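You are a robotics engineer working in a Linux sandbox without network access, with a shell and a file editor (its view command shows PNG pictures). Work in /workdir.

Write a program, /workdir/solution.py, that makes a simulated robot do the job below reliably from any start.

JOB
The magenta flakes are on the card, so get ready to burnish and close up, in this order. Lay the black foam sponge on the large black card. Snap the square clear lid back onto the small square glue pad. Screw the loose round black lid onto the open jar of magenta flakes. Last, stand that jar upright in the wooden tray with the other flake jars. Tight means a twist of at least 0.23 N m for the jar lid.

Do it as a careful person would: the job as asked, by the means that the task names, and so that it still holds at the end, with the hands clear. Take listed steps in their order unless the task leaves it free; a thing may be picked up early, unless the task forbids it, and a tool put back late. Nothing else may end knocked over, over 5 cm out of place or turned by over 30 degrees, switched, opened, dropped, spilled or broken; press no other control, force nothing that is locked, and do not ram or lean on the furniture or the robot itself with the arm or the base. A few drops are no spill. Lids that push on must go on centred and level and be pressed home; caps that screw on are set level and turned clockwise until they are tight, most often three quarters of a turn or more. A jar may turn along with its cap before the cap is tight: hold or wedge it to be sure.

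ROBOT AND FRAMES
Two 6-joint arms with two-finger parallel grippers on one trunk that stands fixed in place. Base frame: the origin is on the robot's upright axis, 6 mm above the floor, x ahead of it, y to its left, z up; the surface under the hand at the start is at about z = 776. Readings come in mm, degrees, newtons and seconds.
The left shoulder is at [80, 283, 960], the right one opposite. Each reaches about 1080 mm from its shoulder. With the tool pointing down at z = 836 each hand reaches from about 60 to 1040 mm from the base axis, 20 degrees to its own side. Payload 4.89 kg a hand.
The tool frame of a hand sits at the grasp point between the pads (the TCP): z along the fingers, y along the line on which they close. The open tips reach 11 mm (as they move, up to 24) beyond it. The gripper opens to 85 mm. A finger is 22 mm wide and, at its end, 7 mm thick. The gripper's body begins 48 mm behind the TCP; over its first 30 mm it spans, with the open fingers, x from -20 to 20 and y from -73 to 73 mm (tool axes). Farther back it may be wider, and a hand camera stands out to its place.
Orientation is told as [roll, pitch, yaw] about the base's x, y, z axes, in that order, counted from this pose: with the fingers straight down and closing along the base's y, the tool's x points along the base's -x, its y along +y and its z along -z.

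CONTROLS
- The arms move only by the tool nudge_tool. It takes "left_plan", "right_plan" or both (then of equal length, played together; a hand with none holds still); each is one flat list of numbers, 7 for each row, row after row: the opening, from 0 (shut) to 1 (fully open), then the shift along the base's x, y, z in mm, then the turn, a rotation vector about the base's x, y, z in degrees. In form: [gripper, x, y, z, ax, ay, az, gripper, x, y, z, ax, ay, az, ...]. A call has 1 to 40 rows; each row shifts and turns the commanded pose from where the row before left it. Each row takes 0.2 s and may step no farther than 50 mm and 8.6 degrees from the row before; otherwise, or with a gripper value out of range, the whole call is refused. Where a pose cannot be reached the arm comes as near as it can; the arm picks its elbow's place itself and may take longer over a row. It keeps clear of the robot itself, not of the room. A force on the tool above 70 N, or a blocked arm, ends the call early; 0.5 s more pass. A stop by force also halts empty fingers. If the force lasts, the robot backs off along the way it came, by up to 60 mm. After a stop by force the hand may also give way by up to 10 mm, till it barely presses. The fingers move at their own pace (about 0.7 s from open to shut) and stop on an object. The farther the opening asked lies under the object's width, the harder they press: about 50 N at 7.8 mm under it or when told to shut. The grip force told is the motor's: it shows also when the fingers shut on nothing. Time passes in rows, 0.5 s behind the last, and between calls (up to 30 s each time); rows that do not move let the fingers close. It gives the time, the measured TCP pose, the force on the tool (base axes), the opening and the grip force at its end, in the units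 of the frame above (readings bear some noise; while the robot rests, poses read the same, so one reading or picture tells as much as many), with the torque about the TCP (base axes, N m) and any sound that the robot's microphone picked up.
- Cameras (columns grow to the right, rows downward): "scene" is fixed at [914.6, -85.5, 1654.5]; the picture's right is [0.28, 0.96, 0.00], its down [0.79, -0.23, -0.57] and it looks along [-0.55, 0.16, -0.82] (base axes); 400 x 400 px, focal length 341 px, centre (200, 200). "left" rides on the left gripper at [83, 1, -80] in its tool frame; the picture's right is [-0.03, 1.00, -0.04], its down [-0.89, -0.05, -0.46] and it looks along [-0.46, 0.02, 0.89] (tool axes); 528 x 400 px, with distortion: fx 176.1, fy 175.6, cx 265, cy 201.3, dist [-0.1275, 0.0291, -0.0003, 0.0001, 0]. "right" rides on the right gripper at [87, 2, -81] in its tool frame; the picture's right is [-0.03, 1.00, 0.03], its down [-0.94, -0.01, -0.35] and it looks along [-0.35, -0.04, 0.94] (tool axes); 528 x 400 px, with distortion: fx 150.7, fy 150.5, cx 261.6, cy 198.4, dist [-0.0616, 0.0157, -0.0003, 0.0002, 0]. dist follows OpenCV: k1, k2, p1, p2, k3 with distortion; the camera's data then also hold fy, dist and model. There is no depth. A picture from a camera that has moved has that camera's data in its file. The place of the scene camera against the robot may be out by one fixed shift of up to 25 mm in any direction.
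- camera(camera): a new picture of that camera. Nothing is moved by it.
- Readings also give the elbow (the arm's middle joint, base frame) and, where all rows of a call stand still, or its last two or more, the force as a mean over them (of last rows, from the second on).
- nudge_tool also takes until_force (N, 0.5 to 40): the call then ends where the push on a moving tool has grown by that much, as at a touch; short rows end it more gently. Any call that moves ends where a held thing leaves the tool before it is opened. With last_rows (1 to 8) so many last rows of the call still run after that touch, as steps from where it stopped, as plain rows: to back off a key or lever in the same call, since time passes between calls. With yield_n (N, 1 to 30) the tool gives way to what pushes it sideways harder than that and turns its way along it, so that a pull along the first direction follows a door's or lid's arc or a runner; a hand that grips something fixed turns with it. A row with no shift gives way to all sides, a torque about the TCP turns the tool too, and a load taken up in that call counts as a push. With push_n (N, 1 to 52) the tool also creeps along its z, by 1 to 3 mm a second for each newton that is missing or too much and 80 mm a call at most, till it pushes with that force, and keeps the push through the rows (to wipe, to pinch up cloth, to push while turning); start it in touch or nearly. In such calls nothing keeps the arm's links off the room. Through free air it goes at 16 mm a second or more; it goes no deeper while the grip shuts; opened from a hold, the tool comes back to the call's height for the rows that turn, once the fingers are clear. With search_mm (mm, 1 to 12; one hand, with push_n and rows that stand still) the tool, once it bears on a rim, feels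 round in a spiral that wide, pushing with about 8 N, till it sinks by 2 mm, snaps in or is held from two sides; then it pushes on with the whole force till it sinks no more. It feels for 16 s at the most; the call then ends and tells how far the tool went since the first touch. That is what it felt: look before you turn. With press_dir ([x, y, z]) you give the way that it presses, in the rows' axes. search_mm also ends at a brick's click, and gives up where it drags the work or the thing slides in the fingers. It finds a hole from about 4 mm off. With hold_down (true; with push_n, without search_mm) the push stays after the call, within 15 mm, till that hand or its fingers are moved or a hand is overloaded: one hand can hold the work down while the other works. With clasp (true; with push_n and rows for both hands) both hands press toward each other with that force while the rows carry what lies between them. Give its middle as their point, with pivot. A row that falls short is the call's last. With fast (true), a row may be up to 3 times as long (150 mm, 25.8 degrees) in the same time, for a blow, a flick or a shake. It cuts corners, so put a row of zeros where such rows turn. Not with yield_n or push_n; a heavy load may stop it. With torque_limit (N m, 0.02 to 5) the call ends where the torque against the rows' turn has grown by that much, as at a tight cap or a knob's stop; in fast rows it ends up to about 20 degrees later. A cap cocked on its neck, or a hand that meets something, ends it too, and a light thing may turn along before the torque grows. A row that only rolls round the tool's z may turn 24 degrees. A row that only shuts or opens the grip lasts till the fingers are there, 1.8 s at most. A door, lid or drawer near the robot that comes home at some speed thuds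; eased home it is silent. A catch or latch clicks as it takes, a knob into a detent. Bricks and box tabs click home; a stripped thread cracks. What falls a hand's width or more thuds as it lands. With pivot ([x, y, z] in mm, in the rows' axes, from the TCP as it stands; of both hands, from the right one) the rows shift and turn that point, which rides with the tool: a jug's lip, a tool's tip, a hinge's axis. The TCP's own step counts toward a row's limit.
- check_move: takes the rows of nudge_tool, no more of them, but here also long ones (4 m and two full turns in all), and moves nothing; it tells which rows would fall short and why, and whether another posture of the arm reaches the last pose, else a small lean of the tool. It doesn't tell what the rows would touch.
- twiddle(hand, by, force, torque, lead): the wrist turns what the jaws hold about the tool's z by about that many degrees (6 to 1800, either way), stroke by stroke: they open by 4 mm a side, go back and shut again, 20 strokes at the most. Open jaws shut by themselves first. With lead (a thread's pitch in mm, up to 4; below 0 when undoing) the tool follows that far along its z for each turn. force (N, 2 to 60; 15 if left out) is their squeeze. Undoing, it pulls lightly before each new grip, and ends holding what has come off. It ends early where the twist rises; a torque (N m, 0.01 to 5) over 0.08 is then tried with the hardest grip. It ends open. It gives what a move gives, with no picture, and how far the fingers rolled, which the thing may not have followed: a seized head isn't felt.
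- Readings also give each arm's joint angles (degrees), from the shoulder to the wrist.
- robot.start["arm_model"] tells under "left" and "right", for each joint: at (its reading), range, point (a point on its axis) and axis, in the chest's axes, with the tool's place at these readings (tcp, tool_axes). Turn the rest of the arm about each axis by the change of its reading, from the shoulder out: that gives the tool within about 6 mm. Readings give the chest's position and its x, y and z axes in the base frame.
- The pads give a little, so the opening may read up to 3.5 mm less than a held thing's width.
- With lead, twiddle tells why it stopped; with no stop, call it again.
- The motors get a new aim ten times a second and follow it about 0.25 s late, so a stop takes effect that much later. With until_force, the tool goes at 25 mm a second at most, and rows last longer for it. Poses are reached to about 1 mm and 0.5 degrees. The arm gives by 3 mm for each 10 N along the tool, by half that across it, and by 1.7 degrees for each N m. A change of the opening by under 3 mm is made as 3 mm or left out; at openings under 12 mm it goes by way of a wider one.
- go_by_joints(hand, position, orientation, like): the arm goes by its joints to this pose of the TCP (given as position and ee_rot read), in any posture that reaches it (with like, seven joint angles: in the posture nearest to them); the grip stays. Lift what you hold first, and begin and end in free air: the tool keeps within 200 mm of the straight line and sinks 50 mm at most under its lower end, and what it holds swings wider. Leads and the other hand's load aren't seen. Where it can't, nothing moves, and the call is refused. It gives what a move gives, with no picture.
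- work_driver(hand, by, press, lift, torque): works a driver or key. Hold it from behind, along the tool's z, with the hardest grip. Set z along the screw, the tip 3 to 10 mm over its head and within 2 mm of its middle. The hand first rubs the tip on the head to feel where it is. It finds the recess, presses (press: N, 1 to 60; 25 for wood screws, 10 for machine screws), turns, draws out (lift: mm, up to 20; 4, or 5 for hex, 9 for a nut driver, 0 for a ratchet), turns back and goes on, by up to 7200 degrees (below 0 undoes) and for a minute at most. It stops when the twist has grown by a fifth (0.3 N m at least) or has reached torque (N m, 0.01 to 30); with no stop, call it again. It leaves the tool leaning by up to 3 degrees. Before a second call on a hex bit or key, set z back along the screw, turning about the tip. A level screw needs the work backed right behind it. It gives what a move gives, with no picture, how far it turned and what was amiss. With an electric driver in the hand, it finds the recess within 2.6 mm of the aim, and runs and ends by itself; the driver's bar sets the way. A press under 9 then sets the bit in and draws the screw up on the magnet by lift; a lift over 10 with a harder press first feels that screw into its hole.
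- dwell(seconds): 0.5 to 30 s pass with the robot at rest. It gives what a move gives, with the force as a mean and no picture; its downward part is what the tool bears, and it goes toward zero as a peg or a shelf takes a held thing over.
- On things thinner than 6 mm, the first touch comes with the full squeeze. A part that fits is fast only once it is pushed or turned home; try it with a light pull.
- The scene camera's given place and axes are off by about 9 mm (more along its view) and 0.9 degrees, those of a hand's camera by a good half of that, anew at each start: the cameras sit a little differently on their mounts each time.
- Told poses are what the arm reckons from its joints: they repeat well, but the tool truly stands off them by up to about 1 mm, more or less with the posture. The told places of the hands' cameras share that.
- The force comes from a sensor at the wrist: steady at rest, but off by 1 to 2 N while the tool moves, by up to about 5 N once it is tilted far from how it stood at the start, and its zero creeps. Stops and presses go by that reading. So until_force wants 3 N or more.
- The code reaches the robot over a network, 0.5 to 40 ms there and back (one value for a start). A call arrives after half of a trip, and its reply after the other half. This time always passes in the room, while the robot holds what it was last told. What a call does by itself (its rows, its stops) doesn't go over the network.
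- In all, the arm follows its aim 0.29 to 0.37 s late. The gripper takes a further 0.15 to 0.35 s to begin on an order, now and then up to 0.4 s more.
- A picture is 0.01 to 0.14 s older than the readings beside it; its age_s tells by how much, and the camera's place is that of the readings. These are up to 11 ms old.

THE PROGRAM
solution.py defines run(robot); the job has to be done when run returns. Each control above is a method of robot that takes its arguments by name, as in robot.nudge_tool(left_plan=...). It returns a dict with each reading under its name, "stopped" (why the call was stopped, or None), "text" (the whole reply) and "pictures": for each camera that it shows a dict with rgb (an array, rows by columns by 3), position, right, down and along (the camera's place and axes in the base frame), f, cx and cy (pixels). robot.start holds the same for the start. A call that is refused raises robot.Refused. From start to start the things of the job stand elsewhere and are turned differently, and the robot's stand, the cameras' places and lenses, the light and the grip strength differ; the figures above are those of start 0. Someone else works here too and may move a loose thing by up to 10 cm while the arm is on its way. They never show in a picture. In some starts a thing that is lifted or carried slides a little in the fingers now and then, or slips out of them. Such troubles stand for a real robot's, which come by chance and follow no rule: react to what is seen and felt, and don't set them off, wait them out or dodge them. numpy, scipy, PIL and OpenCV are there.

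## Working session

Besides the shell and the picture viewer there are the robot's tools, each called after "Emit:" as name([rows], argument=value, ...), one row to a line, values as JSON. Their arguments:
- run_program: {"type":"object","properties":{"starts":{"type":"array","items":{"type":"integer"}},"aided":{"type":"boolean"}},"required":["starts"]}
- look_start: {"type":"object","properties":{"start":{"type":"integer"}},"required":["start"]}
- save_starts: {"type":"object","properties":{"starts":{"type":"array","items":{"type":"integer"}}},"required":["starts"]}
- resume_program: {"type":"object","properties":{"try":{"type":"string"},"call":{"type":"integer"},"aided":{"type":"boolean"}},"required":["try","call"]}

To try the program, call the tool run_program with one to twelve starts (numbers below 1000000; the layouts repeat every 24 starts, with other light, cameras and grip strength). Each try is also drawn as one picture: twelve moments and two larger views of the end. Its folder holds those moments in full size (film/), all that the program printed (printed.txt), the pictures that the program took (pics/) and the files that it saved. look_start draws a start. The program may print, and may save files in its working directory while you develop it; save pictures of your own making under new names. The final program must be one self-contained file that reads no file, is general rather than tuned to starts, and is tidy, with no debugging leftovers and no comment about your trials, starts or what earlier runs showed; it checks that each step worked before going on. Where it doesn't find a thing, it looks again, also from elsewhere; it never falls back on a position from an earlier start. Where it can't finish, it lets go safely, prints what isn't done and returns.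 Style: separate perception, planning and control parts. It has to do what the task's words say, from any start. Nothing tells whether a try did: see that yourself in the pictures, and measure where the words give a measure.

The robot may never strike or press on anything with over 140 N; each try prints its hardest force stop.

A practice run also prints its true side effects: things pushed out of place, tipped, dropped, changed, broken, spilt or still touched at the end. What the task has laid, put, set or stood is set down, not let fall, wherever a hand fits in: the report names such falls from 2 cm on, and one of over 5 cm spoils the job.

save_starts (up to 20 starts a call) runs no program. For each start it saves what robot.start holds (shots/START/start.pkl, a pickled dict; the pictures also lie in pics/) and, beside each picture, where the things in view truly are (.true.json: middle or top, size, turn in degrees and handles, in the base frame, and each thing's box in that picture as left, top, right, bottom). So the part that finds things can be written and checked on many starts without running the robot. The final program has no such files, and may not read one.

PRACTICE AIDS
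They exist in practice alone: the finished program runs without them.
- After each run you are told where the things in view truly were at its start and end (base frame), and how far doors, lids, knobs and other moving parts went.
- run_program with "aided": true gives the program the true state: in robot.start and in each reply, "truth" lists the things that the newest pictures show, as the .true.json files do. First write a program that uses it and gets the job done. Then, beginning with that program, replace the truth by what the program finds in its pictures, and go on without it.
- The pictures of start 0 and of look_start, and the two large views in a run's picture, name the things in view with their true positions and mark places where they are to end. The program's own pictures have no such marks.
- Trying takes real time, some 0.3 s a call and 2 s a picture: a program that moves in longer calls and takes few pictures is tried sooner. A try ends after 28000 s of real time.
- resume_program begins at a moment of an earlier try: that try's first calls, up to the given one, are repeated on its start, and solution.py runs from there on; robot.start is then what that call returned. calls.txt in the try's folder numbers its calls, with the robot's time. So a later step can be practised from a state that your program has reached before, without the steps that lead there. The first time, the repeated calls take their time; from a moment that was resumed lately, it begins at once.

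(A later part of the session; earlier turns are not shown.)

```bash
cd /workdir && cat src/50_job.py dev/hook.py
```

```text
# ======================================================================================
# The job
# ======================================================================================

TRIES = 5
CLEAR_HEIGHT = 75.0
LOOK_HEIGHTS = {SPONGE: 120.0, TRAY: 160.0}
SNAP_HEIGHT = 7.0
THREAD_HEIGHT = 20.7
SHUT_LID_HEIGHT = 18.0
TRAY_FLOOR = 4.0
TIGHT = 0.42


class Job:
    """The left hand does the sponge and the jar; the right hand does the glue pad and steadies the jar."""

    def __init__(self, robot):
        self.left, self.right = self.arms = Arm(robot, "left"), Arm(robot, "right")
        self.bench = Bench()
        self.views = []
        self.tray_contents = None

    def run(self):
        steps = [("look over the bench", self.get_bearings),
                 ("lay the sponge on the card", self.lay_sponge),
                 ("snap the clear lid onto the glue pad", self.snap_pad_lid),
                 ("screw the black lid onto the jar", self.screw_jar_lid),
                 ("stand the jar in the tray", self.stand_jar_in_tray)]
        while steps and self.attempt(*steps[0]):
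            steps.pop(0)
        self.make_safe()
        for arm in self.arms:
            with suppress(Trouble, arm.robot.Refused):
                self.rest(arm)
        print("Not done: " + "; ".join(title for title, _ in steps) if steps else "The job is done.")

    def attempt(self, title, step):
        for _ in range(TRIES):
            try:
                step()
                print(f"Done: {title}.")
                return True
            except (Trouble, self.left.robot.Refused) as trouble:
                print(f"Trouble while trying to {title}: {trouble}.")
                self.make_safe()
        return False

    # ---- Moving about -----------------------------------------------------------------

    def travel(self, arm, goal, within=2.0):
        """Go up, across and down with an empty hand, the other hand being out of the way."""
        for other in self.arms:
            if other is not arm:
                self.rest(other)
        self.hop(arm, goal, within)

    def hop(self, arm, goal, within=2.0):
        far = distance(arm.pose.position, goal.position) > 250
        level = max(goal.z, self.bench.table + (140 if far else CLEAR_HEIGHT))
        if arm.pose.z < level:
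            arm.move(arm.pose.at(level))
        arm.move(goal.at(level))
        arm.move(goal, within=within)

    def rest(self, arm):
        self.hop(arm, arm.reach.rest_pose())

    def carry(self, arm, goal):
        """Carry what is held, low over the bench, to above the goal."""
        level = self.bench.carry_level(arm.pose.position, goal.position) + arm.load.drop
        arm.move(arm.pose.at(level), STEADY)
        arm.move(goal.at(level), STEADY, within=0.5)

    def lower_load(self, arm):
        """Lower what is held until it touches. Returns how far its foot then is over the table."""
        if not arm.feel((self.bench.table - 8 - arm.foot_z) * UP):
            raise Trouble(f"the {arm.load.kind.name} found nothing to stand on")
        return arm.foot_z - self.bench.table

    def release(self, arm, gap=10.0):
        """Note where the held thing now is, open the fingers and draw them straight up."""
        if arm.load:
            kind, pose = arm.load.kind, arm.pose
            self.bench.things[kind] = Thing(kind, (pose.position + 25 * pose.axes[:, 2])[:2], pose.yaw)
        arm.let_go(gap)
        arm.move(arm.pose.at(max(arm.pose.z, self.bench.table + CLEAR_HEIGHT)), STEADY)

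    def make_safe(self):
        """Free both hands: what one still holds is set down on the bare table."""
        for arm in (self.right, self.left):
            with suppress(Trouble, arm.robot.Refused):
                if not arm.load and np.linalg.norm(arm.pose.lean) > 50:
                    self.withdraw_from_jar()
                if arm.holds():
                    self.put_aside(arm)
            with suppress(Trouble, arm.robot.Refused):
                self.release(arm)

    def put_aside(self, arm):
        place = self.bench.free_place(arm.pose.position, arm.load.kind)
        if arm.load.kind is SPONGE:
            self.put_sponge_down(self.bench.things[CARD].place)
        else:
            self.carry(arm, Pose(at_height(place, 0), arm.reach.heading(place)))
            self.lower_load(arm)

    # ---- Looking ----------------------------------------------------------------------

    def views_from(self, arm, poses):
        views = []
        for pose in poses:
            self.travel(arm, pose)
            views.append(arm.look())
        return views

    def survey(self):
        """Look over the whole bench from above, and find the card on it."""
        self.views = []
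        for arm in self.arms:
            arm.open_to(FULL_OPENING)
            views = self.views_from(arm, arm.reach.survey_poses())
            arm.camera.white = white_level(views, self.bench.table)
            self.views += views
        self.note_from_survey(CARD)

    def note_from_survey(self, kind):
        found = self.candidates(self.views, kind, BENCH_CENTRE, BENCH_HALF)
        if found:
            self.bench.things[kind] = found[0]

    def candidates(self, views, kind, centre, half):
        """Places that are worth a closer look, leaving out those that other things take up."""
        if kind.clear:
            found = faint_spots(views, centre, half, self.bench.table)
        else:
            found = search(views, kind, centre, half, self.bench.table)
        others = self.bench.others(kind, TRAY if kind is SHUT_JAR else kind)
        return [thing for thing in found
                if thing.score > 0.45 and all(other.gap(thing.place) > 0 for other in others)]

    def get_bearings(self):
        """Feel the table's height, calibrate the hands' cameras on the mat and map the bench."""
        bench = self.bench
        self.survey()
        if CARD not in bench.things:
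            raise Trouble("the black card is not in sight")
        heights = [self.calibrate_camera(arm) for arm in reversed(self.arms)]
        bench.table = float(np.mean(heights)) - CARD.height
        for kind in (CARD, TRAY, JAR_LID, OPEN_JAR, GLUE_PAD, PAD_LID, SPONGE):
            self.note_from_survey(kind)
        bench.bare, bench.clutter = map_surface(self.views, BENCH_CENTRE, BENCH_HALF, bench.table,
                                                bench.things.values())

    def calibrate_camera(self, arm):
        place = arm.reach.calibration_place(self.bench.things[CARD])
        arm.open_to(20)
        self.travel(arm, Pose(at_height(place, NOMINAL_TABLE + CLEAR_HEIGHT), arm.reach.heading(place)))
        if not arm.feel(-CLEAR_HEIGHT * UP):
            raise Trouble("the fingers did not meet the card")
        height = arm.pose.z - tip_reach(arm.opening)
        arm.move(arm.pose.shifted(50 * UP))
        arm.open_to(FULL_OPENING)
        arm.camera.mount = np.zeros(6)
        views = self.views_from(arm, arm.reach.calibration_poses(place, height))
        if calibrate(arm.camera, views, place, height) < 0.35:
            raise Trouble(f"the {arm.name} camera's views of the mat do not agree")
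        return height

    def views_down_on(self, arm, thing, turns, height):
        heading = arm.reach.heading(thing.place)
        poses = [look_down_pose(arm.last_view, thing, self.bench.table, heading + turn, self.bench.table + height)
                 for turn in turns]
        if abs(poses[0].yaw - arm.pose.yaw) > abs(poses[-1].yaw - arm.pose.yaw):
            poses.reverse()
        return self.views_from(arm, [arm.reach.pulled_in(pose) for pose in poses])

    def guesses(self, arm, kind):
        """Where a thing may be: where it last was, then near there, then anywhere on the bench."""
        last = self.bench.things.pop(kind, None)
        if last:
            yield last
            views = self.views_down_on(arm, last, (-120, 0, 120), 160)
            yield from self.candidates(views, kind, last.place, 170)[:2]
        self.survey()
        yield from self.candidates(self.views, kind, BENCH_CENTRE, BENCH_HALF)

    def locate(self, arm, kind):
        """Measure a thing from straight above at two opposite yaws, so that the camera's errors cancel."""
        arm.open_to(FULL_OPENING)
        for guess in self.guesses(arm, kind):
            for _ in range(3):
                views = self.views_down_on(arm, guess, (-90, 90), LOOK_HEIGHTS.get(kind, CLEAR_HEIGHT))
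                found = search(views, kind, guess.place, 35, self.bench.table, count=1)
                if not found or found[0].score < 0.6 * kind.sure:
                    break
                centred, guess = distance(found[0].place, guess.place) < 13, found[0]
                if centred and guess.score < kind.sure:
                    break
                if centred:
                    self.bench.things[kind] = fit(views, guess, self.bench.table)
                    return self.bench.things[kind], views
        raise Trouble(f"the {kind.name} is not to be found")

    def confirm(self, arm, thing, place, yaw):
        """With a load in the hand, look once more whether its destination is still in place."""
        spot = Thing(SHUT_JAR, place)
        self.carry(arm, arm.reach.pulled_in(look_down_pose(
            arm.last_view, spot, self.bench.table, yaw, self.bench.table + CARRY_HEIGHT + arm.load.drop)))
        found = search([arm.look()], thing.kind, thing.place, 30, self.bench.table, count=1)
        if not found or found[0].score < 0.3 or distance(found[0].place, thing.place) > 0.08 * thing.kind.radius + 2:
            raise Trouble(f"the {thing.kind.name} has been moved")

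    # ---- Gripping ---------------------------------------------------------------------

    def grip_yaw(self, arm, thing, opening):
        yaws = arm.reach.yaws(thing.place, thing.yaw, 15 if thing.kind.round else thing.kind.period)
        for yaw in roomiest_first(yaws, thing.place, opening, lambda places: self.bench.room(places, thing.kind)):
            if arm.can_reach(Pose(at_height(thing.place, self.bench.table + 20), yaw)):
                return yaw
        raise Trouble(f"the {thing.kind.name} is out of reach")

    def pick(self, arm, thing, tip_height, squeeze_by):
        """Feel for the surface beside a thing, then grip it with the fingertips so far above that."""
        kind, width = thing.kind, thing.size[1]
        yaw = self.grip_yaw(arm, thing, width + 14)
        arm.open_to(width + 14)
        reach = tip_reach(arm.opening)
        self.travel(arm, Pose(at_height(thing.place, self.bench.table + CARRY_HEIGHT + reach), yaw), within=0.5)
        arm.feel(-(CARRY_HEIGHT + 8) * UP)
        surface = arm.pose.z - reach
        if abs(surface - self.bench.table - 1.5) > 5:
            raise Trouble(f"the fingers did not come down beside the {kind.name}")
        arm.move(Pose(at_height(thing.place, surface + tip_height + tip_reach(width)), yaw), within=0.5)
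        arm.open_to(width - squeeze_by)
        if abs(arm.opening - width) > 1.6:
            raise Trouble(f"the fingers do not lie flat on the {kind.name}")
        arm.take(kind, surface)

    # ---- The sponge -------------------------------------------------------------------

    def lay_sponge(self):
        arm, table = self.left, self.bench.table
        sponge, views = self.locate(arm, SPONGE)
        if lies_on_card(views, sponge, table):
            return
        self.pick_sponge(sponge)
        self.put_sponge_down(self.bench.things[CARD].place)
        self.release(arm, gap=25)
        sponge, views = self.locate(arm, SPONGE)
        if not lies_on_card(views, sponge, table):
            self.survey()
            raise Trouble("the sponge is not on the card")

    def pick_sponge(self, sponge):
        """Go down round the sponge as far as its pocket allows, and pinch it lightly."""
        arm, table = self.left, self.bench.table
        yaw = arm.reach.yaws(sponge.place, sponge.yaw, SPONGE.period)[0]
        arm.open_to(34)
        tips = arm.reach.leaned_out(Pose(at_height(sponge.place, table + 45), yaw))
        self.travel(arm, tips.shifted(-20 * tips.axes[:, 2]))
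        arm.feel(-30 * UP)
        if arm.pose.z - tip_reach(arm.opening) > table + SPONGE.height - 4:
            raise Trouble("the fingers did not come down beside the sponge")
        arm.move(arm.pose.shifted(1.5 * UP), within=0.5)
        arm.open_to(9)
        if arm.squeeze < 0.7:
            raise Trouble("the fingers missed the sponge")
        arm.take(SPONGE, table + 4)

    def put_sponge_down(self, place):
        arm = self.left
        self.carry(arm, replace(arm.pose, position=at_height(place, 0)))
        arm.feel((self.bench.table + CARD.height + 1 - arm.foot_z) * UP, force=3.0, pace=4.0)

    # ---- The glue pad -----------------------------------------------------------------

    def snap_pad_lid(self):
        arm = self.right
        pad, _ = self.locate(arm, GLUE_PAD)
        lid, _ = self.locate(arm, PAD_LID)
        self.pick(arm, lid, tip_height=3.0, squeeze_by=5.0)
        yaw = self.grip_yaw(arm, pad, arm.opening + 10)
        self.confirm(arm, pad, pad.place, yaw)
        self.carry(arm, Pose(at_height(pad.place, 0), yaw))
        if self.lower_load(arm) > SNAP_HEIGHT + 5:
            raise Trouble("the lid did not slip over the pad")
        arm.heard = ""
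        arm.feel(-18 * UP, force=32.0, pace=1.0)
        if "snap" not in arm.heard:
            arm.open_to(0)
            arm.feel(-10 * UP, force=18.0, pace=1.0)
        self.ease_off(arm)
        if "snap" not in arm.heard:
            raise Trouble("the lid did not snap on")
        self.release(arm)
        del self.bench.things[PAD_LID]

    def ease_off(self, arm):
        """Take the push away without lifting."""
        for _ in range(4):
            push = arm._read("contact_force")[2]
            if push < 4:
                return
            arm.go(arm.pose.shifted((push - 1) / 3 * UP), GENTLE)

    # ---- The jar ----------------------------------------------------------------------

    def screw_jar_lid(self):
        if self.tray_contents is None:
            self.look_into_tray()
        if SHUT_JAR in self.bench.things:
            self.pick_shut_jar()
        else:
            self.start_thread()
        self.tighten()

    def pick_shut_jar(self):
        jar, _ = self.locate(self.left, SHUT_JAR)
        self.pick(self.left, jar, tip_height=SHUT_LID_HEIGHT + 2, squeeze_by=FULL_OPENING)

    def start_thread(self):
        """Set the lid on the standing jar and run it down; the push keeps the jar from turning along."""
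        arm, things = self.left, self.bench.things
        jar, _ = self.locate(arm, OPEN_JAR)
        lid, _ = self.locate(arm, JAR_LID)
        self.pick(arm, lid, tip_height=2.0, squeeze_by=FULL_OPENING)
        wound_back = arm.reach.heading(jar.place) + 110
        self.confirm(arm, jar, jar.place, wound_back)
        self.carry(arm, Pose(at_height(jar.place, 0), wound_back))
        if abs(self.lower_load(arm) - THREAD_HEIGHT - 1) > 3.5:
            raise Trouble("the lid did not settle on the jar's neck")
        del things[OPEN_JAR], things[JAR_LID]
        things[SHUT_JAR] = Thing(SHUT_JAR, jar.place)
        arm.take(SHUT_JAR, self.bench.table)
        self.run_down(220)
        arm.regrip(wound_back)
        self.run_down(150)
        arm.take(SHUT_JAR, self.bench.table)

    def run_down(self, angle):
        arm = self.left
        arm.go(arm.pose, push_n=25)
        arm.go(arm.pose.rolled(-angle), turn_pace=20, push_n=25, torque_limit=0.25)
        self.ease_off(arm)

    def tighten(self):
        """Hold the jar with the other hand and turn the lid until the twist is well over what is asked."""
        arm, holder = self.left, self.right
        place = self.bench.free_place((480, 0), SHUT_JAR)
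        on_lid, on_jar = twist_poses(place, self.bench.table)
        self.carry(arm, Pose(at_height(place, 0), on_lid.yaw))
        upright = arm.pose
        arm.move(on_lid, STEADY, within=0.8)
        holder.open_to(62)
        holder.move(on_jar.shifted(60 * UP - 130 * on_jar.axes[:, 2]))
        holder.move(on_jar.shifted(-55 * on_jar.axes[:, 2]), within=0.8)
        if holder.feel(55 * on_jar.axes[:, 2], force=6.0, pace=5.0):
            raise Trouble("the other hand ran against the jar")
        slack = arm.twist
        holder.open_to(0)
        if not 0.8 < holder.opening / arm.opening < 0.96:
            raise Trouble("the other hand did not get hold of the jar under its lid")
        self.turn_tight(on_lid.yaw, slack)
        print(f"The jar's lid is turned to {arm.twist - slack:.2f} N m.")
        self.withdraw_from_jar()
        arm.move(replace(upright, yaw=arm.pose.yaw), STEADY)

    def turn_tight(self, wound_back, slack):
        arm = self.left
        for _ in range(40):
            twist, left_over = arm.twist - slack, arm.pose.yaw - (wound_back - 100)
            if twist > TIGHT:
                return
            if left_over < 2:
                arm.regrip(wound_back)
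            elif twist < 0.15:
                arm.go(arm.pose.rolled(-left_over), turn_pace=3, torque_limit=0.16)
            else:
                arm.go(arm.pose.rolled(-2))
        raise Trouble("the lid does not get tight")

    def withdraw_from_jar(self):
        holder = self.right
        holder.open_to(62)
        holder.move(holder.pose.shifted(-60 * holder.pose.axes[:, 2]), STEADY)
        holder.move(holder.pose.shifted(60 * UP - 70 * holder.pose.axes[:, 2]))
        holder.move(holder.reach.rest_pose())

    def look_into_tray(self):
        tray, views = self.locate(self.left, TRAY)
        self.tray_contents = tray_contents(views, tray, self.bench.table)
        return tray, views

    def jar_is_in_tray(self):
        tray, views = self.look_into_tray()
        found = search(views, SHUT_JAR, tray.place, TRAY.radius, self.bench.table, count=1)
        return bool(found) and found[0].score > 0.7 and tray.gap(found[0].place) < -18

    def stand_jar_in_tray(self):
        arm = self.left
        if not arm.load:
            if self.jar_is_in_tray():
                return
            self.pick_shut_jar()
        tray = self.bench.things[TRAY]
        place, room = tray_place(tray, self.tray_contents)
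        if room < SHUT_JAR.radius:
            raise Trouble("there is no room in the tray")
        yaws = arm.reach.yaws(place, tray.yaw, 15)
        yaw = roomiest_first(yaws, place, arm.opening + 10, lambda places: nearest(places, self.tray_contents))[0]
        self.confirm(arm, tray, place, yaw)
        self.carry(arm, Pose(at_height(place, 0), yaw))
        if self.lower_load(arm) > TRAY_FLOOR + 7:
            raise Trouble("the jar met something on its way into the tray")
        self.release(arm)
        if not self.jar_is_in_tray():
            raise Trouble("the jar is not seen in the tray")


def run(robot):
    Job(robot).run()


# ---------------- DEV HOOK ----------------
import pickle, traceback, time as _time
np.set_printoptions(precision=1, suppress=True, linewidth=200)
_LOG=[]; _JOB=[None]; _TRUE={}
_NAMES={'black card':'large black card','wooden tray':'wooden jar tray','sponge':'burnishing sponge','glue pad':'mini stamp pad','clear lid':'pad lid','black lid':'jar lid','open jar':'magenta flake jar','shut jar':'magenta flake jar'}
def _t(): return max(a.reading['time'] for a in _JOB[0].arms)
def _truth(name,near):
    a=max(_JOB[0].arms,key=lambda a:a.reading['time'])
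    T=[t for t in a.reading.get('truth',[]) if t['name']==_NAMES[name]]
    if not T: return ''
    t=min(T,key=lambda t:distance(t.get('centre',t.get('top')),near))
    return 'TRUE %s y%s t%s %s'%(t.get('centre',t.get('top')),t.get('yaw'),t.get('tilt'),t.get('foot_top_z',''))
def _f(x):
    if isinstance(x,Thing): return '<%s %s y%.1f s%.3f q%.2f>'%(x.kind.name,x.place,x.yaw,x.scale,x.score)
    if isinstance(x,(Kind,Arm)): return x.name
    if isinstance(x,View): return 'v'
    if isinstance(x,Pose): return 'P(%s %.1f %s)'%(x.position,x.yaw,x.lean[:2])
    if isinstance(x,(list,tuple)): return '['+','.join(_f(i) for i in x)+']' if not(x and isinstance(x[0],View)) else 'V%d'%len(x)
    if isinstance(x,float): return '%.2f'%x
    if isinstance(x,Job): return ''
    return str(x)[:110]
def _wrap(owner,name,extra=None):
    f=getattr(owner,name) if owner else globals()[name]
    def g(*a,**k):
        r=f(*a,**k); print('%6.1f'%_t(),name,' '.join(_f(i) for i in a),k or '','->',_f(r),extra(r,*a) if extra else ''); return r
    if owner: setattr(owner,name,g)
    else: globals()[name]=g
_look=Arm.look
def _look2(self):
    v=_look(self); w=copy(v); w.rgb=v.rgb.astype(np.uint8)
    _LOG.append(dict(arm=self.name,t=_t(),view={k:(x if k not in('camera','pose') else dict(x.__dict__)) for k,x in w.__dict__.items()},truth=self.reading.get('truth'),by=[f.name for f in traceback.extract_stack()[-6:-1]])); return v
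Arm.look=_look2
def _st(r,a,*_): return '| %s F%s tw%.2f w%.1f sq%.1f %s'%(_f(a.pose),a._read('contact_force'),a.twist,a.opening,a.squeeze,a.reading.get('heard',''))
_play=Arm._play
def _play2(self,rows,**o):
    try: r=_play(self,rows,**o)
    except Trouble: print('%6.1f'%_t(),'LOST',self.reading['text']); raise
    if o or r or (self.load and not rows) or self.reading.get('heard'): print('%6.1f'%_t(),'  play',self.name,len(rows),o,(r or '')[:200 if not o else 18],_st(r,self),_truth(self.load.kind.name,self.pose.position) if self.load else '')
    return r
Arm._play=_play2
_move=Arm.move
def _move2(self,goal,*a,**k):
    try: return _move(self,goal,*a,**k)
    except Trouble: print('MOVE FAIL',self.name,_f(goal),_st(0,self),self.reading[self.name+'_joint angles'],self.reading['text'][:300]); raise
Arm.move=_move2
_wrap(Job,'locate',lambda r,*a:_truth(r[0].kind.name,r[0].place))
_wrap(Arm,'take',lambda r,a,*_:_st(r,a)+' '+_truth(a.load.kind.name,a.pose.position))
for _n in('lower_load','calibrate_camera','jar_is_in_tray'): _wrap(Job,_n)
for _n in('search','faint_spots','lies_on_card'): _wrap(None,_n)
_wrap(None,'calibrate')
def run(robot):
    job=_JOB[0]=Job(robot); t0=_time.time()
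    try: job.run()
    finally:
        b=job.bench
        print('table %.1f'%b.table,'pictures',len(_LOG),'real %.0f'%(_time.time()-t0))
        pickle.dump(dict(log=_LOG,table=b.table,bare=b.bare,clutter=b.clutter,cams={a.name:a.camera.__dict__ for a in job.arms}),open('log.pkl','wb'))
```

```bash
cd /workdir && ls runs | tail -30 && ls runs/012_start8 && cat runs/012_start8/printed.txt | cut -c1-260 | tail -90
```

```text
002_start19
003_start19
004_start19
005_start19
006_start19
007_start19
008_start19
009_start0
009_start2
009_start5
009_start8
010_start10
010_start13
010_start14
010_start16
010_start17
010_start3
010_start4
010_start7
012_start0
012_start5
012_start7
012_start8
calls.txt
film
film.png
log.pkl
pics
printed.txt
solution.py
 376.0 lower_load  right  -> 6.98 
 379.8   play right 19 {'until_force': 32.0} stopped in row 16  | P([ 502.7 -287.5  811. ] 1.7 [-0.1 -0.2]) F[0.3 0.  1.9] tw-0.02 w34.8 sq31.1 snap TRUE [503.0, -287.0, 791.0] y-88.0 t0 [785.0, 797.0]
Done: snap the clear lid onto the glue pad.
 397.3 search V2 wooden tray [592.  364.5] 35 778.52 {'count': 1} -> [<wooden tray [592.9 362.3] y153.8 s1.000 q0.84>] 
 397.3 locate  left wooden tray  -> [<wooden tray [593.5 364.2] y-26.6 s1.002 q0.84>,V2] TRUE [593.0, 364.0, 783.0] y-27.0 tNone 
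 406.3 search V2 open jar [590.5 203. ] 35 778.52 {'count': 1} -> [<open jar [588.5 201. ] y0.0 s1.000 q0.96>] 
 406.3 locate  left open jar  -> [<open jar [589.8 202.2] y-0.0 s0.979 q0.96>,V2] TRUE [590.0, 202.0, 792.0] y-156.0 t0 [779.0, 806.0]
 420.6 search V2 black lid [ 560. -165.] 35 778.52 {'count': 1} -> [<black lid [ 562.5 -165. ] y0.0 s1.000 q0.97>] 
 420.6 locate  left black lid  -> [<black lid [ 561.9 -165.6] y5.6 s0.992 q0.97>,V2] TRUE [562.0, -166.0, 784.0] y-95.0 t0 [779.0, 790.0]
 433.2   play left 24 {'until_force': 4.0} stopped in row 22  | P([ 561.7 -165.4  798.6] -54.4 [ 0.1 -0.1]) F[ 0.4 -0.2  0.6] tw0.01 w56.4 sq0.1  
 438.3 take left black lid 778.52  -> None | P([ 562.1 -165.4  803. ] -54.7 [-0.1  0.3]) F[ 0.  -0.5 -0.2] tw0.00 w42.0 sq62.7  TRUE [562.0, -166.0, 784.0] y-95.0 t0 [779.0, 790.0]
 446.9 search V1 open jar [589.8 202.2] 30 778.52 {'count': 1} -> [<open jar [590.3 200.2] y0.0 s1.000 q0.95>] 
 453.2   play left 24 {'until_force': 4.0} stopped in row 12  | P([590.2 202.7 822.9] 88.1 [ 0.1 -0.2]) F[ 0.5 -0.1  1.2] tw0.01 w42.0 sq62.8  TRUE [590.0, 203.0, 804.0] y48.0 t0 [799.0, 810.0]
 453.2 lower_load  left  -> 19.90 
 453.2 take left shut jar 778.52  -> None | P([590.2 202.7 822.9] 88.1 [ 0.1 -0.2]) F[ 0.5 -0.1  1.2] tw0.01 w42.0 sq62.8  TRUE [590.0, 203.0, 792.0] y-156.0 t0 [779.0, 806.0]
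 454.6   play left 1 {'push_n': 25}  | P([590.5 202.6 822.8] 88.1 [ 0.1 -0.3]) F[-4.9  1.7 24.6] tw-0.00 w42.0 sq63.3  TRUE [591.0, 202.0, 792.0] y-156.0 t0 [779.0, 806.0]
 458.1   play left 12 {'push_n': 25, 'torque_limit': 0.25}  | P([591.7 202.1 821.8] -131.9 [-0.3 -0.3]) F[-0.3 -2.  25.2] tw0.02 w42.0 sq63.5  TRUE [592.0, 202.0, 792.0] y-161.0 t0 [779.0, 806.0]
 472.6   play left 0 {}  | P([589.8 202.5 821. ] 87.5 [-0.3 -0.4]) F[0.1 0.  0.4] tw-0.00 w41.7 sq62.3  TRUE [590.0, 202.0, 792.0] y-161.0 t0 [779.0, 806.0]
 473.9   play left 1 {'push_n': 25}  | P([590.1 202.4 820.9] 87.5 [-0.2 -0.5]) F[-5.3  1.6 24.1] tw0.00 w41.7 sq61.8  TRUE [590.0, 202.0, 792.0] y-161.0 t0 [779.0, 806.0]
 477.0   play left 8 {'push_n': 25, 'torque_limit': 0.25}  | P([590.9 200.7 820.2] -62.3 [-0.4 -0.2]) F[-3.4 -5.5 25.3] tw0.11 w41.7 sq62.2  TRUE [591.0, 200.0, 792.0] y173.0 t0 [779.0, 806.0]
 480.5 take left shut jar 778.52  -> None | P([590.4 201.7 820.6] -62.6 [-0.4 -0.4]) F[ 0.3 -1.   2.3] tw0.01 w41.7 sq62.1  TRUE [590.0, 202.0, 793.0] y173.0 t1 [779.0, 806.0]
 502.0   play right 11 {'until_force': 6.0}  | P([479.3 -10.7 834.4] -90.0 [60.   0.2]) F[-0.7  1.1 -1.2] tw-0.00 w62.1 sq0.1  
 505.4   play left 34 {'torque_limit': 0.16} stopped in row 3 ( | P([479.4  20.9 862.3] -42.5 [-30.2   0.2]) F[ 2.4  4.2 -0.2] tw-0.19 w41.7 sq62.2  TRUE [479.0, 7.0, 838.0] y-166.0 t30 [815.0, 862.0]
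 506.5   play left 33 {'torque_limit': 0.16} stopped in row 3 ( | P([479.6  20.9 862.7] -44.2 [-30.2   0.2]) F[ 2.4  4.  -0.6] tw-0.22 w41.7 sq62.3  TRUE [479.0, 7.0, 839.0] y-167.0 t30 [815.0, 862.0]
 507.6   play left 32 {'torque_limit': 0.16} stopped in row 3 ( | P([479.7  21.  862.9] -46.4 [-30.2   0.2]) F[ 2.1  4.7 -0.3] tw-0.23 w41.7 sq62.4  TRUE [479.0, 7.0, 839.0] y-167.0 t30 [815.0, 862.0]
 508.7   play left 32 {'torque_limit': 0.16} stopped in row 3 ( | P([479.9  21.1 863.2] -48.7 [-30.3   0.2]) F[2.2 4.4 0. ] tw-0.28 w41.7 sq62.2  TRUE [480.0, 7.0, 839.0] y-167.0 t30 [816.0, 863.0]
 509.8   play left 31 {'torque_limit': 0.16} stopped in row 3 ( | P([479.9  21.1 863.8] -50.7 [-30.3   0.3]) F[ 1.8  4.3 -0.3] tw-0.25 w41.7 sq62.0  TRUE [480.0, 7.0, 839.0] y-168.0 t30 [816.0, 863.0]
 510.9   play left 30 {'torque_limit': 0.16} stopped in row 3 ( | P([480.   21.  863.6] -53.5 [-30.4   0.4]) F[ 2.4  4.1 -0.4] tw-0.33 w41.7 sq62.2  TRUE [480.0, 7.0, 839.0] y-168.0 t30 [816.0, 863.0]
 512.0   play left 29 {'torque_limit': 0.16} stopped in row 3 ( | P([480.1  20.8 864. ] -55.3 [-30.4   0.3]) F[ 2.3  4.1 -0.5] tw-0.20 w41.7 sq61.8  TRUE [480.0, 7.0, 840.0] y-169.0 t30 [816.0, 863.0]
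 513.1   play left 29 {'torque_limit': 0.16} stopped in row 3 ( | P([480.4  20.8 864.2] -57.3 [-30.4   0.4]) F[ 2.5  4.1 -0.2] tw-0.19 w41.7 sq61.3  TRUE [480.0, 7.0, 840.0] y-169.0 t30 [817.0, 863.0]
 514.1   play left 28 {'torque_limit': 0.16} stopped in row 3 ( | P([480.7  20.6 864.2] -59.2 [-30.3   0.5]) F[1.8 3.9 0. ] tw-0.22 w41.7 sq62.1  TRUE [480.0, 7.0, 840.0] y-169.0 t30 [817.0, 863.0]
 515.2   play left 27 {'torque_limit': 0.16} stopped in row 3 ( | P([480.6  20.7 864.2] -61.9 [-30.5   0.4]) F[ 1.5  3.9 -1.1] tw-0.32 w41.7 sq62.0  TRUE [480.0, 7.0, 840.0] y-170.0 t30 [817.0, 863.0]
 516.3   play left 27 {'torque_limit': 0.16} stopped in row 3 ( | P([480.6  20.5 864.4] -64.2 [-30.4   0.2]) F[ 2.2  3.6 -0.9] tw-0.18 w41.7 sq62.4  TRUE [481.0, 7.0, 841.0] y-170.0 t30 [817.0, 864.0]
 517.4   play left 26 {'torque_limit': 0.16} stopped in row 3 ( | P([481.3  20.3 864.8] -65.5 [-30.3   0.5]) F[ 2.9  3.1 -0.5] tw0.22 w41.7 sq61.9  TRUE [481.0, 6.0, 841.0] y-171.0 t30 [818.0, 864.0]
The jar's lid is turned to 0.61 N m.
Done: screw the black lid onto the jar.
 537.2 search V1 wooden tray [593.5 364.2] 30 778.52 {'count': 1} -> [<wooden tray [602.4 357.9] y157.1 s1.000 q0.51>] 
Trouble while trying to stand the jar in the tray: the wooden tray has been moved.
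 547.4   play left 24 {'until_force': 4.0} stopped in row 23  | P([662.1 228.9 820.4] -17.6 [-0.1 -0.3]) F[ 0.3 -0.5  1.1] tw0.01 w41.7 sq62.1  TRUE [662.0, 229.0, 792.0] y-122.0 t0 [779.0, 806.0]
 547.4 lower_load  left  -> -0.20 
 562.5 search V2 wooden tray [593.5 364.2] 35 778.52 {'count': 1} -> [<wooden tray [594.4 362.1] y153.8 s1.000 q0.83>] 
 562.5 locate  left wooden tray  -> [<wooden tray [593.3 364.1] y-26.5 s1.001 q0.83>,V2] TRUE [593.0, 364.0, 783.0] y-27.0 tNone 
 562.5 search V2 shut jar [593.3 364.1] 96.72 778.52 {'count': 1} -> [<shut jar [581.6 402.4] y0.0 s1.000 q0.07>] 
 562.5 jar_is_in_tray   -> False 
 571.8 search V2 shut jar [662.2 228.9] 35 778.52 {'count': 1} -> [<shut jar [662.2 228.9] y0.0 s1.000 q0.96>] 
 571.8 locate  left shut jar  -> [<shut jar [662.3 228.8] y1.9 s0.987 q0.96>,V2] 
 584.7   play left 24 {'until_force': 4.0} stopped in row 22  | P([661.8 228.9 798.8] -13.0 [ 0.1 -0.2]) F[-0.1 -0.1  1.2] tw0.02 w55.2 sq0.3  
 589.6 take left shut jar 778.45  -> None | P([662.9 229.3 821.9] -13.0 [ 0.1 -0.2]) F[ 0.3 -0.4 -0.1] tw-0.00 w42.0 sq62.0  
 594.3 search V1 wooden tray [593.3 364.1] 30 778.52 {'count': 1} -> [<wooden tray [602.3 357.8] y157.1 s1.000 q0.52>] 
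Trouble while trying to stand the jar in the tray: the wooden tray has been moved.
 604.2   play left 24 {'until_force': 4.0} stopped in row 22  | P([662.7 228.7 821.8] -17.3 [-0.1 -0.3]) F[-0.2 -0.4  0.7] tw0.01 w42.0 sq62.8  TRUE [662.0, 229.0, 792.0] y-126.0 t0 [779.0, 806.0]
 604.2 lower_load  left  -> -0.17 
 619.4 search V2 wooden tray [593.3 364.1] 35 778.52 {'count': 1} -> [<wooden tray [594.2 362. ] y153.8 s1.000 q0.83>] 
 619.4 locate  left wooden tray  -> [<wooden tray [593.3 364.3] y-26.7 s1.002 q0.83>,V2] TRUE [593.0, 364.0, 783.0] y-27.0 tNone 
 619.4 search V2 shut jar [593.3 364.3] 96.72 778.52 {'count': 1} -> [<shut jar [581.5 402.6] y0.0 s1.000 q0.07>] 
 619.4 jar_is_in_tray   -> False 
 628.6 search V2 shut jar [662.8 228.7] 35 778.52 {'count': 1} -> [<shut jar [662.8 228.7] y0.0 s1.000 q0.96>] 
 628.6 locate  left shut jar  -> [<shut jar [662.1 229. ] y4.4 s0.987 q0.96>,V2] 
 641.6   play left 24 {'until_force': 4.0} stopped in row 22  | P([662.  228.4 798.6] -10.6 [0. 0.]) F[ 0.4 -0.5  1.1] tw0.04 w55.2 sq0.1  
 646.6 take left shut jar 778.25  -> None | P([661.9 228.7 821.4] -10.5 [0. 0.]) F[-0.4 -0.1  0. ] tw0.02 w42.0 sq62.1  
 651.4 search V1 wooden tray [593.3 364.3] 30 778.52 {'count': 1} -> [<wooden tray [602.2 358. ] y157.1 s1.000 q0.51>] 
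Trouble while trying to stand the jar in the tray: the wooden tray has been moved.
 661.8   play left 24 {'until_force': 4.0} stopped in row 23  | P([662.5 228.8 821.4] -17.6 [-0.  -0.1]) F[ 0.2 -0.5  1. ] tw0.01 w42.0 sq62.1  TRUE [662.0, 229.0, 792.0] y-133.0 t0 [779.0, 806.0]
 661.8 lower_load  left  -> -0.27 
 676.8 search V2 wooden tray [593.3 364.3] 35 778.52 {'count': 1} -> [<wooden tray [594.2 362.2] y153.8 s1.000 q0.83>] 
 676.8 locate  left wooden tray  -> [<wooden tray [593.2 364.3] y-26.6 s1.002 q0.83>,V2] TRUE [593.0, 364.0, 783.0] y-27.0 tNone 
 676.8 search V2 shut jar [593.2 364.3] 96.72 778.52 {'count': 1} -> [<shut jar [581.5 402.5] y0.0 s1.000 q0.10>] 
 676.8 jar_is_in_tray   -> False 
 686.0 search V2 shut jar [662.5 228.8] 35 778.52 {'count': 1} -> [<shut jar [662.5 228.8] y0.0 s1.000 q0.96>] 
 686.0 locate  left shut jar  -> [<shut jar [662.5 229. ] y1.7 s0.989 q0.96>,V2] 
 698.9   play left 24 {'until_force': 4.0} stopped in row 22  | P([662.5 229.5 798.7] -13.5 [ 0.2 -0.3]) F[ 0.1 -0.6  1.1] tw0.01 w56.1 sq0.0  
 703.3 take left shut jar 778.55  -> None | P([662.2 229.4 821.7] -13.0 [-0.1 -0.1]) F[-0.1  0.  -0.4] tw0.01 w42.0 sq62.3  
 708.0 search V1 wooden tray [593.2 364.3] 30 778.52 {'count': 1} -> [<wooden tray [602.2 357.9] y157.1 s1.000 q0.51>] 
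Trouble while trying to stand the jar in the tray: the wooden tray has been moved.
 717.5   play left 24 {'until_force': 4.0} stopped in row 22  | P([662.2 229.1 821.7] -17.5 [0. 0.]) F[ 0.6 -0.3  1. ] tw0.00 w42.0 sq62.0  TRUE [662.0, 229.0, 792.0] y-137.0 t0 [779.0, 806.0]
 717.5 lower_load  left  -> 0.03 
 732.7 search V2 wooden tray [593.2 364.3] 35 778.52 {'count': 1} -> [<wooden tray [594.1 362.1] y153.8 s1.000 q0.83>] 
 732.7 locate  left wooden tray  -> [<wooden tray [593.4 364.5] y-26.6 s1.002 q0.83>,V2] TRUE [593.0, 364.0, 783.0] y-27.0 tNone 
 732.7 search V2 shut jar [593.4 364.5] 96.72 778.52 {'count': 1} -> [<shut jar [581.7 402.8] y0.0 s1.000 q0.07>] 
 732.7 jar_is_in_tray   -> False 
 742.0 search V2 shut jar [662.2 229.1] 35 778.52 {'count': 1} -> [<shut jar [662.2 229.1] y0.0 s1.000 q0.96>] 
 742.0 locate  left shut jar  -> [<shut jar [662.3 229. ] y3.7 s0.987 q0.96>,V2] 
 753.9   play left 24 {'until_force': 4.0} stopped in row 23  | P([662.2 228.9 798.7] -11.4 [-0.1  0. ]) F[ 0.  -0.6  1.2] tw0.01 w55.2 sq0.3  
 759.0 take left shut jar 778.35  -> None | P([662.4 228.7 821.9] -11.4 [ 0.4 -0.3]) F[ 0.  -0.6 -0.2] tw-0.00 w41.7 sq61.8  
 763.7 search V1 wooden tray [593.4 364.5] 30 778.52 {'count': 1} -> [<wooden tray [602.4 358.2] y157.1 s1.000 q0.51>] 
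Trouble while trying to stand the jar in the tray: the wooden tray has been moved.
 773.2   play left 24 {'until_force': 4.0} stopped in row 23  | P([662.8 228.8 821.8] -17.5 [-0.1 -0.1]) F[-0.1 -0.3  1. ] tw-0.00 w41.7 sq62.6  TRUE [662.0, 228.0, 792.0] y-143.0 t0 [779.0, 806.0]
 773.2 lower_load  left  -> -0.27 
Not done: stand the jar in the tray
table 778.5 pictures 73 real 1084
```

View /workdir/runs/012_start7/film.png

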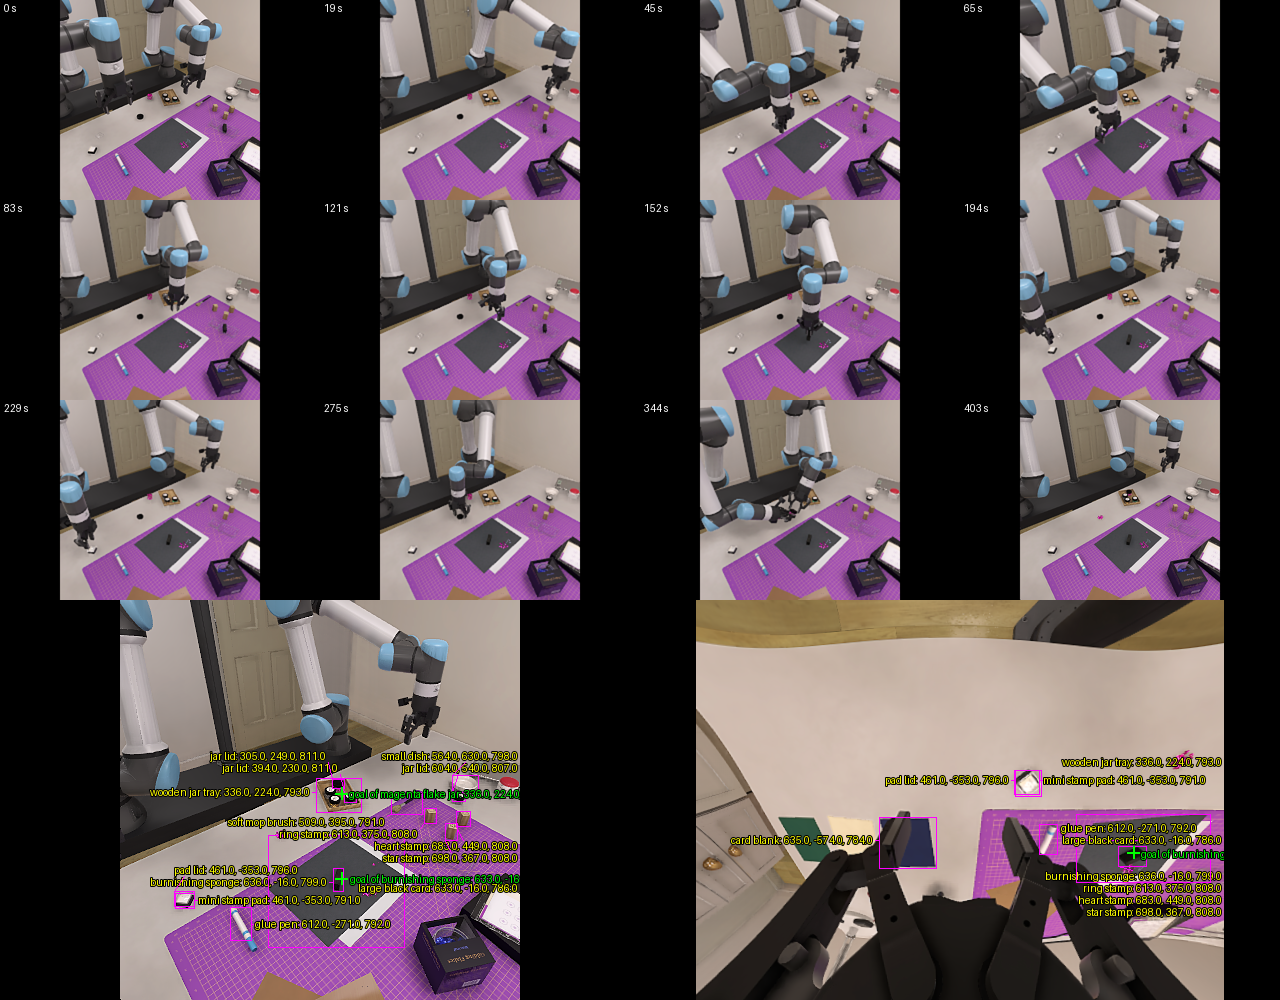

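```bash
cd /workdir && head -60 runs/012_start8/printed.txt | cut -c1-330
```

```text
  40.2 search V16 black card [640.00,0.00] 530.00 776.00  -> [<black card [ 803.6 -172.4] y90.0 s1.000 q0.88>,<black card [143.6  -4.4] y93.5 s1.000 q0.16>,<black card [113.6 319.6] y121.2 s1.000 q0.07>,<black card [ 245.6 -316.4] y173.1 s1.000 q0.05>] 
  51.1   play right 38 {'until_force': 4.0} stopped in row 25  | P([ 731.1 -280.7  806.4] 11.7 [0. 0.]) F[-0.5 -0.1  0.5] tw0.00 w20.1 sq0.0  
  70.1 calibrate Camera(mount=array([-4.5, -0.2,  7.4,  0.2,  0.3,  0.2]), white=array([235.4, 231.3, 194.2], dtype=float32)) V4 [ 730.6 -280.4] 781.58  -> 0.87 
  70.1 calibrate_camera  right  -> 781.58 
  90.7   play left 38 {'until_force': 4.0} stopped in row 25  | P([731.1 -64.  806.3] -35.8 [-0.2  0.1]) F[-0.3  0.1  1.3] tw0.01 w19.5 sq0.0  
 109.4 calibrate Camera(mount=array([ 3.2, -0.5,  6.9, -0.3,  0.2, -0.2]), white=array([209.6, 212.7, 173.1], dtype=float32)) V4 [730.6 -64.4] 781.46  -> 0.69 
 109.4 calibrate_camera  left  -> 781.46 
 109.4 search V16 black card [640.00,0.00] 530.00 778.52  -> [<black card [ 809.6 -172.4] y90.0 s1.000 q0.92>,<black card [197.6   7.6] y65.8 s1.000 q0.14>,<black card [173.6 409.6] y76.2 s1.000 q0.08>,<black card [ 251.6 -310.4] y173.1 s1.000 q0.05>] 
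 109.4 search V16 wooden tray [640.00,0.00] 530.00 778.52  -> [<wooden tray [592.  364.5] y153.8 s1.000 q0.81>,<wooden tray [396.4 462.3] y88.4 s1.000 q0.44>,<wooden tray [ 301.7 -393.3] y173.5 s1.000 q0.40>,<wooden tray [378.1 260.6] y88.4 s1.000 q0.38>] 
 109.4 search V16 black lid [640.00,0.00] 530.00 778.52  -> [<black lid [ 560. -165.] y0.0 s1.000 q0.97>,<black lid [972.5 107.5] y0.0 s1.000 q0.77>,<black lid [1125.  115.] y0.0 s1.000 q0.68>,<black lid [1107.5   70. ] y0.0 s1.000 q0.64>] 
 109.4 search V16 open jar [640.00,0.00] 530.00 778.52  -> [<open jar [590.5 203. ] y0.0 s1.000 q0.93>,<open jar [1070.5 -192. ] y0.0 s1.000 q0.49>,<open jar [1035.5 -182. ] y0.0 s1.000 q0.45>,<open jar [ 873.  -139.5] y0.0 s1.000 q0.42>] 
 109.4 search V16 glue pad [640.00,0.00] 530.00 778.52  -> [<glue pad [ 500.7 -286.5] y6.4 s1.000 q0.68>,<glue pad [887.  391.4] y45.0 s1.000 q0.46>,<glue pad [554.3 413.4] y64.3 s1.000 q0.39>,<glue pad [606.5 390. ] y12.9 s1.000 q0.38>] 
 109.4 faint_spots V16 [640.00,0.00] 530.00 778.52  -> [<clear lid [ 524. -406.] y0.0 s1.000 q3.10>,<clear lid [854. 446.] y0.0 s1.000 q1.63>,<clear lid [808. 510.] y0.0 s1.000 q1.60>,<clear lid [ 572. -126.] y0.0 s1.000 q1.55>] 
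 109.4 search V16 sponge [640.00,0.00] 530.00 778.52  -> [<sponge [962.8 105.3] y116.5 s1.000 q0.85>,<sponge [ 172.8 -169.7] y84.7 s1.000 q0.67>,<sponge [172.8  47.8] y84.7 s1.000 q0.64>,<sponge [ 172.8 -502.2] y95.3 s1.000 q0.63>] 
Done: look over the bench.
 133.8 search V2 sponge [962.8 105.3] 35 778.52 {'count': 1} -> [<sponge [965.7 105.7] y116.5 s1.000 q0.85>] 
 133.8 locate  left sponge  -> [<sponge [968.6 104.5] y-58.1 s1.140 q0.85>,V2] TRUE [969.0, 105.0, 795.0] yNone tNone 
 133.8 lies_on_card V2 <sponge [968.6 104.5] y-58.1 s1.140 q0.85> 778.52  -> False 
 143.3   play left 16 {'until_force': 4.0} stopped in row 13  | P([963.9 111.8 823.9] -58.1 [-21.4 -13.2]) F[1.3 2.  1.5] tw0.01 w34.5 sq0.0  
 146.3 take left sponge 782.52  -> None | P([963.9 111.6 825. ] -58.3 [-21.2 -13.3]) F[1.1 2.3 0.2] tw-0.01 w8.7 sq1.3  TRUE [969.0, 104.0, 794.0] yNone tNone 
 156.6   play left 9 {'until_force': 3.0}  | P([ 809.9 -173.   825.2] -58.2 [-21.1 -13.4]) F[1.3 2.  0.1] tw0.00 w8.7 sq1.5  TRUE [814.0, -180.0, 794.0] yNone tNone 
 172.6 search V2 sponge [ 815.6 -181.9] 35 778.52 {'count': 1} -> [<sponge [ 803.4 -176.6] y105.9 s1.000 q0.72>] 
 178.4 search V2 sponge [ 803.4 -176.6] 35 778.52 {'count': 1} -> [<sponge [ 803.7 -176.3] y105.9 s1.000 q0.74>] 
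 178.4 locate  left sponge  -> [<sponge [ 804.6 -178.2] y-77.5 s0.960 q0.74>,V2] TRUE [814.0, -180.0, 795.0] yNone tNone 
 178.4 lies_on_card V2 <sponge [ 804.6 -178.2] y-77.5 s0.960 q0.74> 778.52  -> True 
Done: lay the sponge on the card.
 194.7 search V2 glue pad [ 500.7 -286.5] 35 778.52 {'count': 1} -> [<glue pad [ 500.2 -286.9] y6.4 s1.000 q0.89>] 
 194.7 locate  right glue pad  -> [<glue pad [ 500.8 -287.5] y3.6 s0.993 q0.89>,V2] TRUE [501.0, -287.0, 786.0] y-86.0 t0 [779.0, 794.0]
 203.4 search V2 clear lid [ 524. -406.] 35 778.52 {'count': 1} -> [<clear lid [ 530.7 -410.3] y33.2 s1.000 q0.67>] 
 203.4 locate  right clear lid  -> [<clear lid [ 530.2 -409.8] y34.3 s1.004 q0.67>,V2] TRUE [531.0, -410.0, 785.0] y-55.0 t0 [779.0, 791.0]
 217.1   play right 24 {'until_force': 4.0} stopped in row 22  | P([ 531.1 -409.4  800.3] 34.3 [-0.1 -0.2]) F[ 0.9 -0.2  0.9] tw0.00 w48.3 sq0.3  
 221.3 take right clear lid 778.59  -> None | P([ 530.  -409.9  805.2] 34.3 [-0.1 -0.2]) F[ 0.2 -0.4  0. ] tw-0.03 w34.8 sq30.8  TRUE [531.0, -410.0, 785.0] y-56.0 t0 [779.0, 791.0]
 226.7 search V1 glue pad [ 500.8 -287.5] 30 778.52 {'count': 1} -> [<glue pad [ 501.2 -287.1] y6.4 s1.000 q0.92>] 
 234.3   play right 24 {'until_force': 4.0} stopped in row 19  | P([ 501.  -287.   812.5] 3.8 [-0.   0.2]) F[ 0.2 -0.2  0.5] tw0.00 w34.8 sq30.5  TRUE [502.0, -287.0, 792.0] y-86.0 t0 [786.0, 798.0]
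 234.3 lower_load  right  -> 7.37 
 238.0   play right 19 {'until_force': 32.0} stopped in row 16  | P([ 502.8 -287.4  812.4] 3.7 [-0.1  0.1]) F[0.4 0.  2.3] tw0.01 w34.8 sq30.4  TRUE [503.0, -287.0, 792.0] y-86.0 t0 [786.0, 798.0]
 239.5   play right 0 {}  | P([ 501.  -287.6  812.2] 3.8 [-0.1  0.1]) F[0.5 0.  3.2] tw-0.01 w34.8 sq61.0  TRUE [502.0, -288.0, 792.0] y-86.0 t0 [786.0, 798.0]
 242.1   play right 11 {'until_force': 18.0} stopped in row 10  | P([ 501.7 -287.4  812.2] 3.8 [-0.1  0.1]) F[ 0.5 -0.2  1.5] tw-0.01 w34.8 sq61.2  TRUE [502.0, -287.0, 792.0] y-86.0 t0 [786.0, 798.0]
Trouble while trying to snap the clear lid onto the glue pad: the lid did not snap on.
 251.8   play right 24 {'until_force': 4.0} stopped in row 22  | P([ 572.4 -272.3  805.3] 16.1 [-0.2 -0.2]) F[-0.1 -0.6  0.9] tw0.01 w34.8 sq62.4  TRUE [573.0, -272.0, 785.0] y-74.0 t0 [779.0, 791.0]
 251.8 lower_load  right  -> 0.17 
 267.2 search V2 glue pad [ 500.8 -287.5] 35 778.52 {'count': 1} -> [<glue pad [ 501.7 -288. ] y6.4 s1.000 q0.90>] 
 267.2 locate  right glue pad  -> [<glue pad [ 501.6 -287.5] y3.6 s0.992 q0.90>,V2] TRUE [502.0, -287.0, 786.0] y-86.0 t0 [779.0, 794.0]
 275.7 search V2 clear lid [ 572.5 -272.4] 35 778.52 {'count': 1} -> [<clear lid [ 572.1 -271.7] y14.2 s1.000 q0.71>] 
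 275.7 locate  right clear lid  -> [<clear lid [ 572.5 -272.1] y16.0 s1.006 q0.71>,V2] TRUE [573.0, -272.0, 785.0] y-74.0 t0 [779.0, 791.0]
 287.5   play right 24 {'until_force': 4.0} stopped in row 22  | P([ 573.1 -272.   800. ] 15.8 [0.2 0.2]) F[-0.3  0.2  0.8] tw-0.00 w48.9 sq0.5  
 291.7 take right clear lid 778.40  -> None | P([ 572.  -271.3  805.4] 15.8 [-0.  -0.3]) F[ 0.1 -0.4 -0.2] tw-0.03 w35.1 sq31.2  TRUE [573.0, -271.0, 785.0] y-75.0 t0 [779.0, 791.0]
 296.1 search V1 glue pad [ 501.6 -287.5] 30 778.52 {'count': 1} -> [<glue pad [ 502.  -287.1] y0.0 s1.000 q0.92>] 
 303.6   play right 24 {'until_force': 4.0} stopped in row 18  | P([ 502.2 -287.4  813.8] 3.4 [-0.2  0.2]) F[-0.4  0.2  0.2] tw-0.00 w35.1 sq31.1  TRUE [503.0, -288.0, 794.0] y-87.0 t1 [787.0, 800.0]
 303.6 lower_load  right  -> 8.28 
 307.6   play right 19 {'until_force': 32.0} stopped in row 18  | P([ 503.1 -287.3  812.5] 3.4 [-0.4 -0. ]) F[0.1 0.  1.6] tw-0.01 w34.8 sq31.3  TRUE [504.0, -287.0, 793.0] y-87.0 t4 [785.0, 800.0]
 309.0   play right 0 {}  | P([ 501.7 -287.6  812.4] 3.4 [ 0.1 -0.1]) F[ 0.4 -0.2 -0.1] tw0.01 w34.8 sq61.8  TRUE [502.0, -288.0, 793.0] y-87.0 t3 [785.0, 800.0]
 311.7   play right 11 {'until_force': 18.0} stopped in row 11  | P([ 502.6 -287.2  812.4] 3.3 [ 0.3 -0.4]) F[ 0.5 -0.2  2. ] tw-0.01 w34.8 sq61.6  TRUE [504.0, -287.0, 793.0] y-87.0 t3 [785.0, 800.0]
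Trouble while trying to snap the clear lid onto the glue pad: the lid did not snap on.
 321.5   play right 24 {'until_force': 4.0} stopped in row 23  | P([ 500.4 -215.2  806. ] 24.8 [-0.3  0.2]) F[ 0.1 -0.3  0.3] tw0.01 w34.8 sq61.8  TRUE [501.0, -215.0, 786.0] y-65.0 t4 [779.0, 794.0]
 321.5 lower_load  right  -> 0.48 
 336.4 search V2 glue pad [ 501.6 -287.5] 35 778.52 {'count': 1} -> [<glue pad [ 502.5 -288. ] y0.0 s1.000 q0.92>] 
 336.4 locate  right glue pad  -> [<glue pad [ 502.1 -287.6] y1.5 s0.993 q0.92>,V2] TRUE [502.0, -287.0, 786.0] y-88.0 t0 [779.0, 794.0]
 344.9 search V2 clear lid [ 500.3 -215.3] 35 778.52 {'count': 1} -> [<clear lid [ 501.  -214.7] y23.7 s1.000 q0.78>] 
 344.9 locate  right clear lid  -> [<clear lid [ 501.1 -214.8] y24.4 s1.006 q0.78>,V2] TRUE [502.0, -215.0, 785.0] y-65.0 t0 [779.0, 791.0]
```

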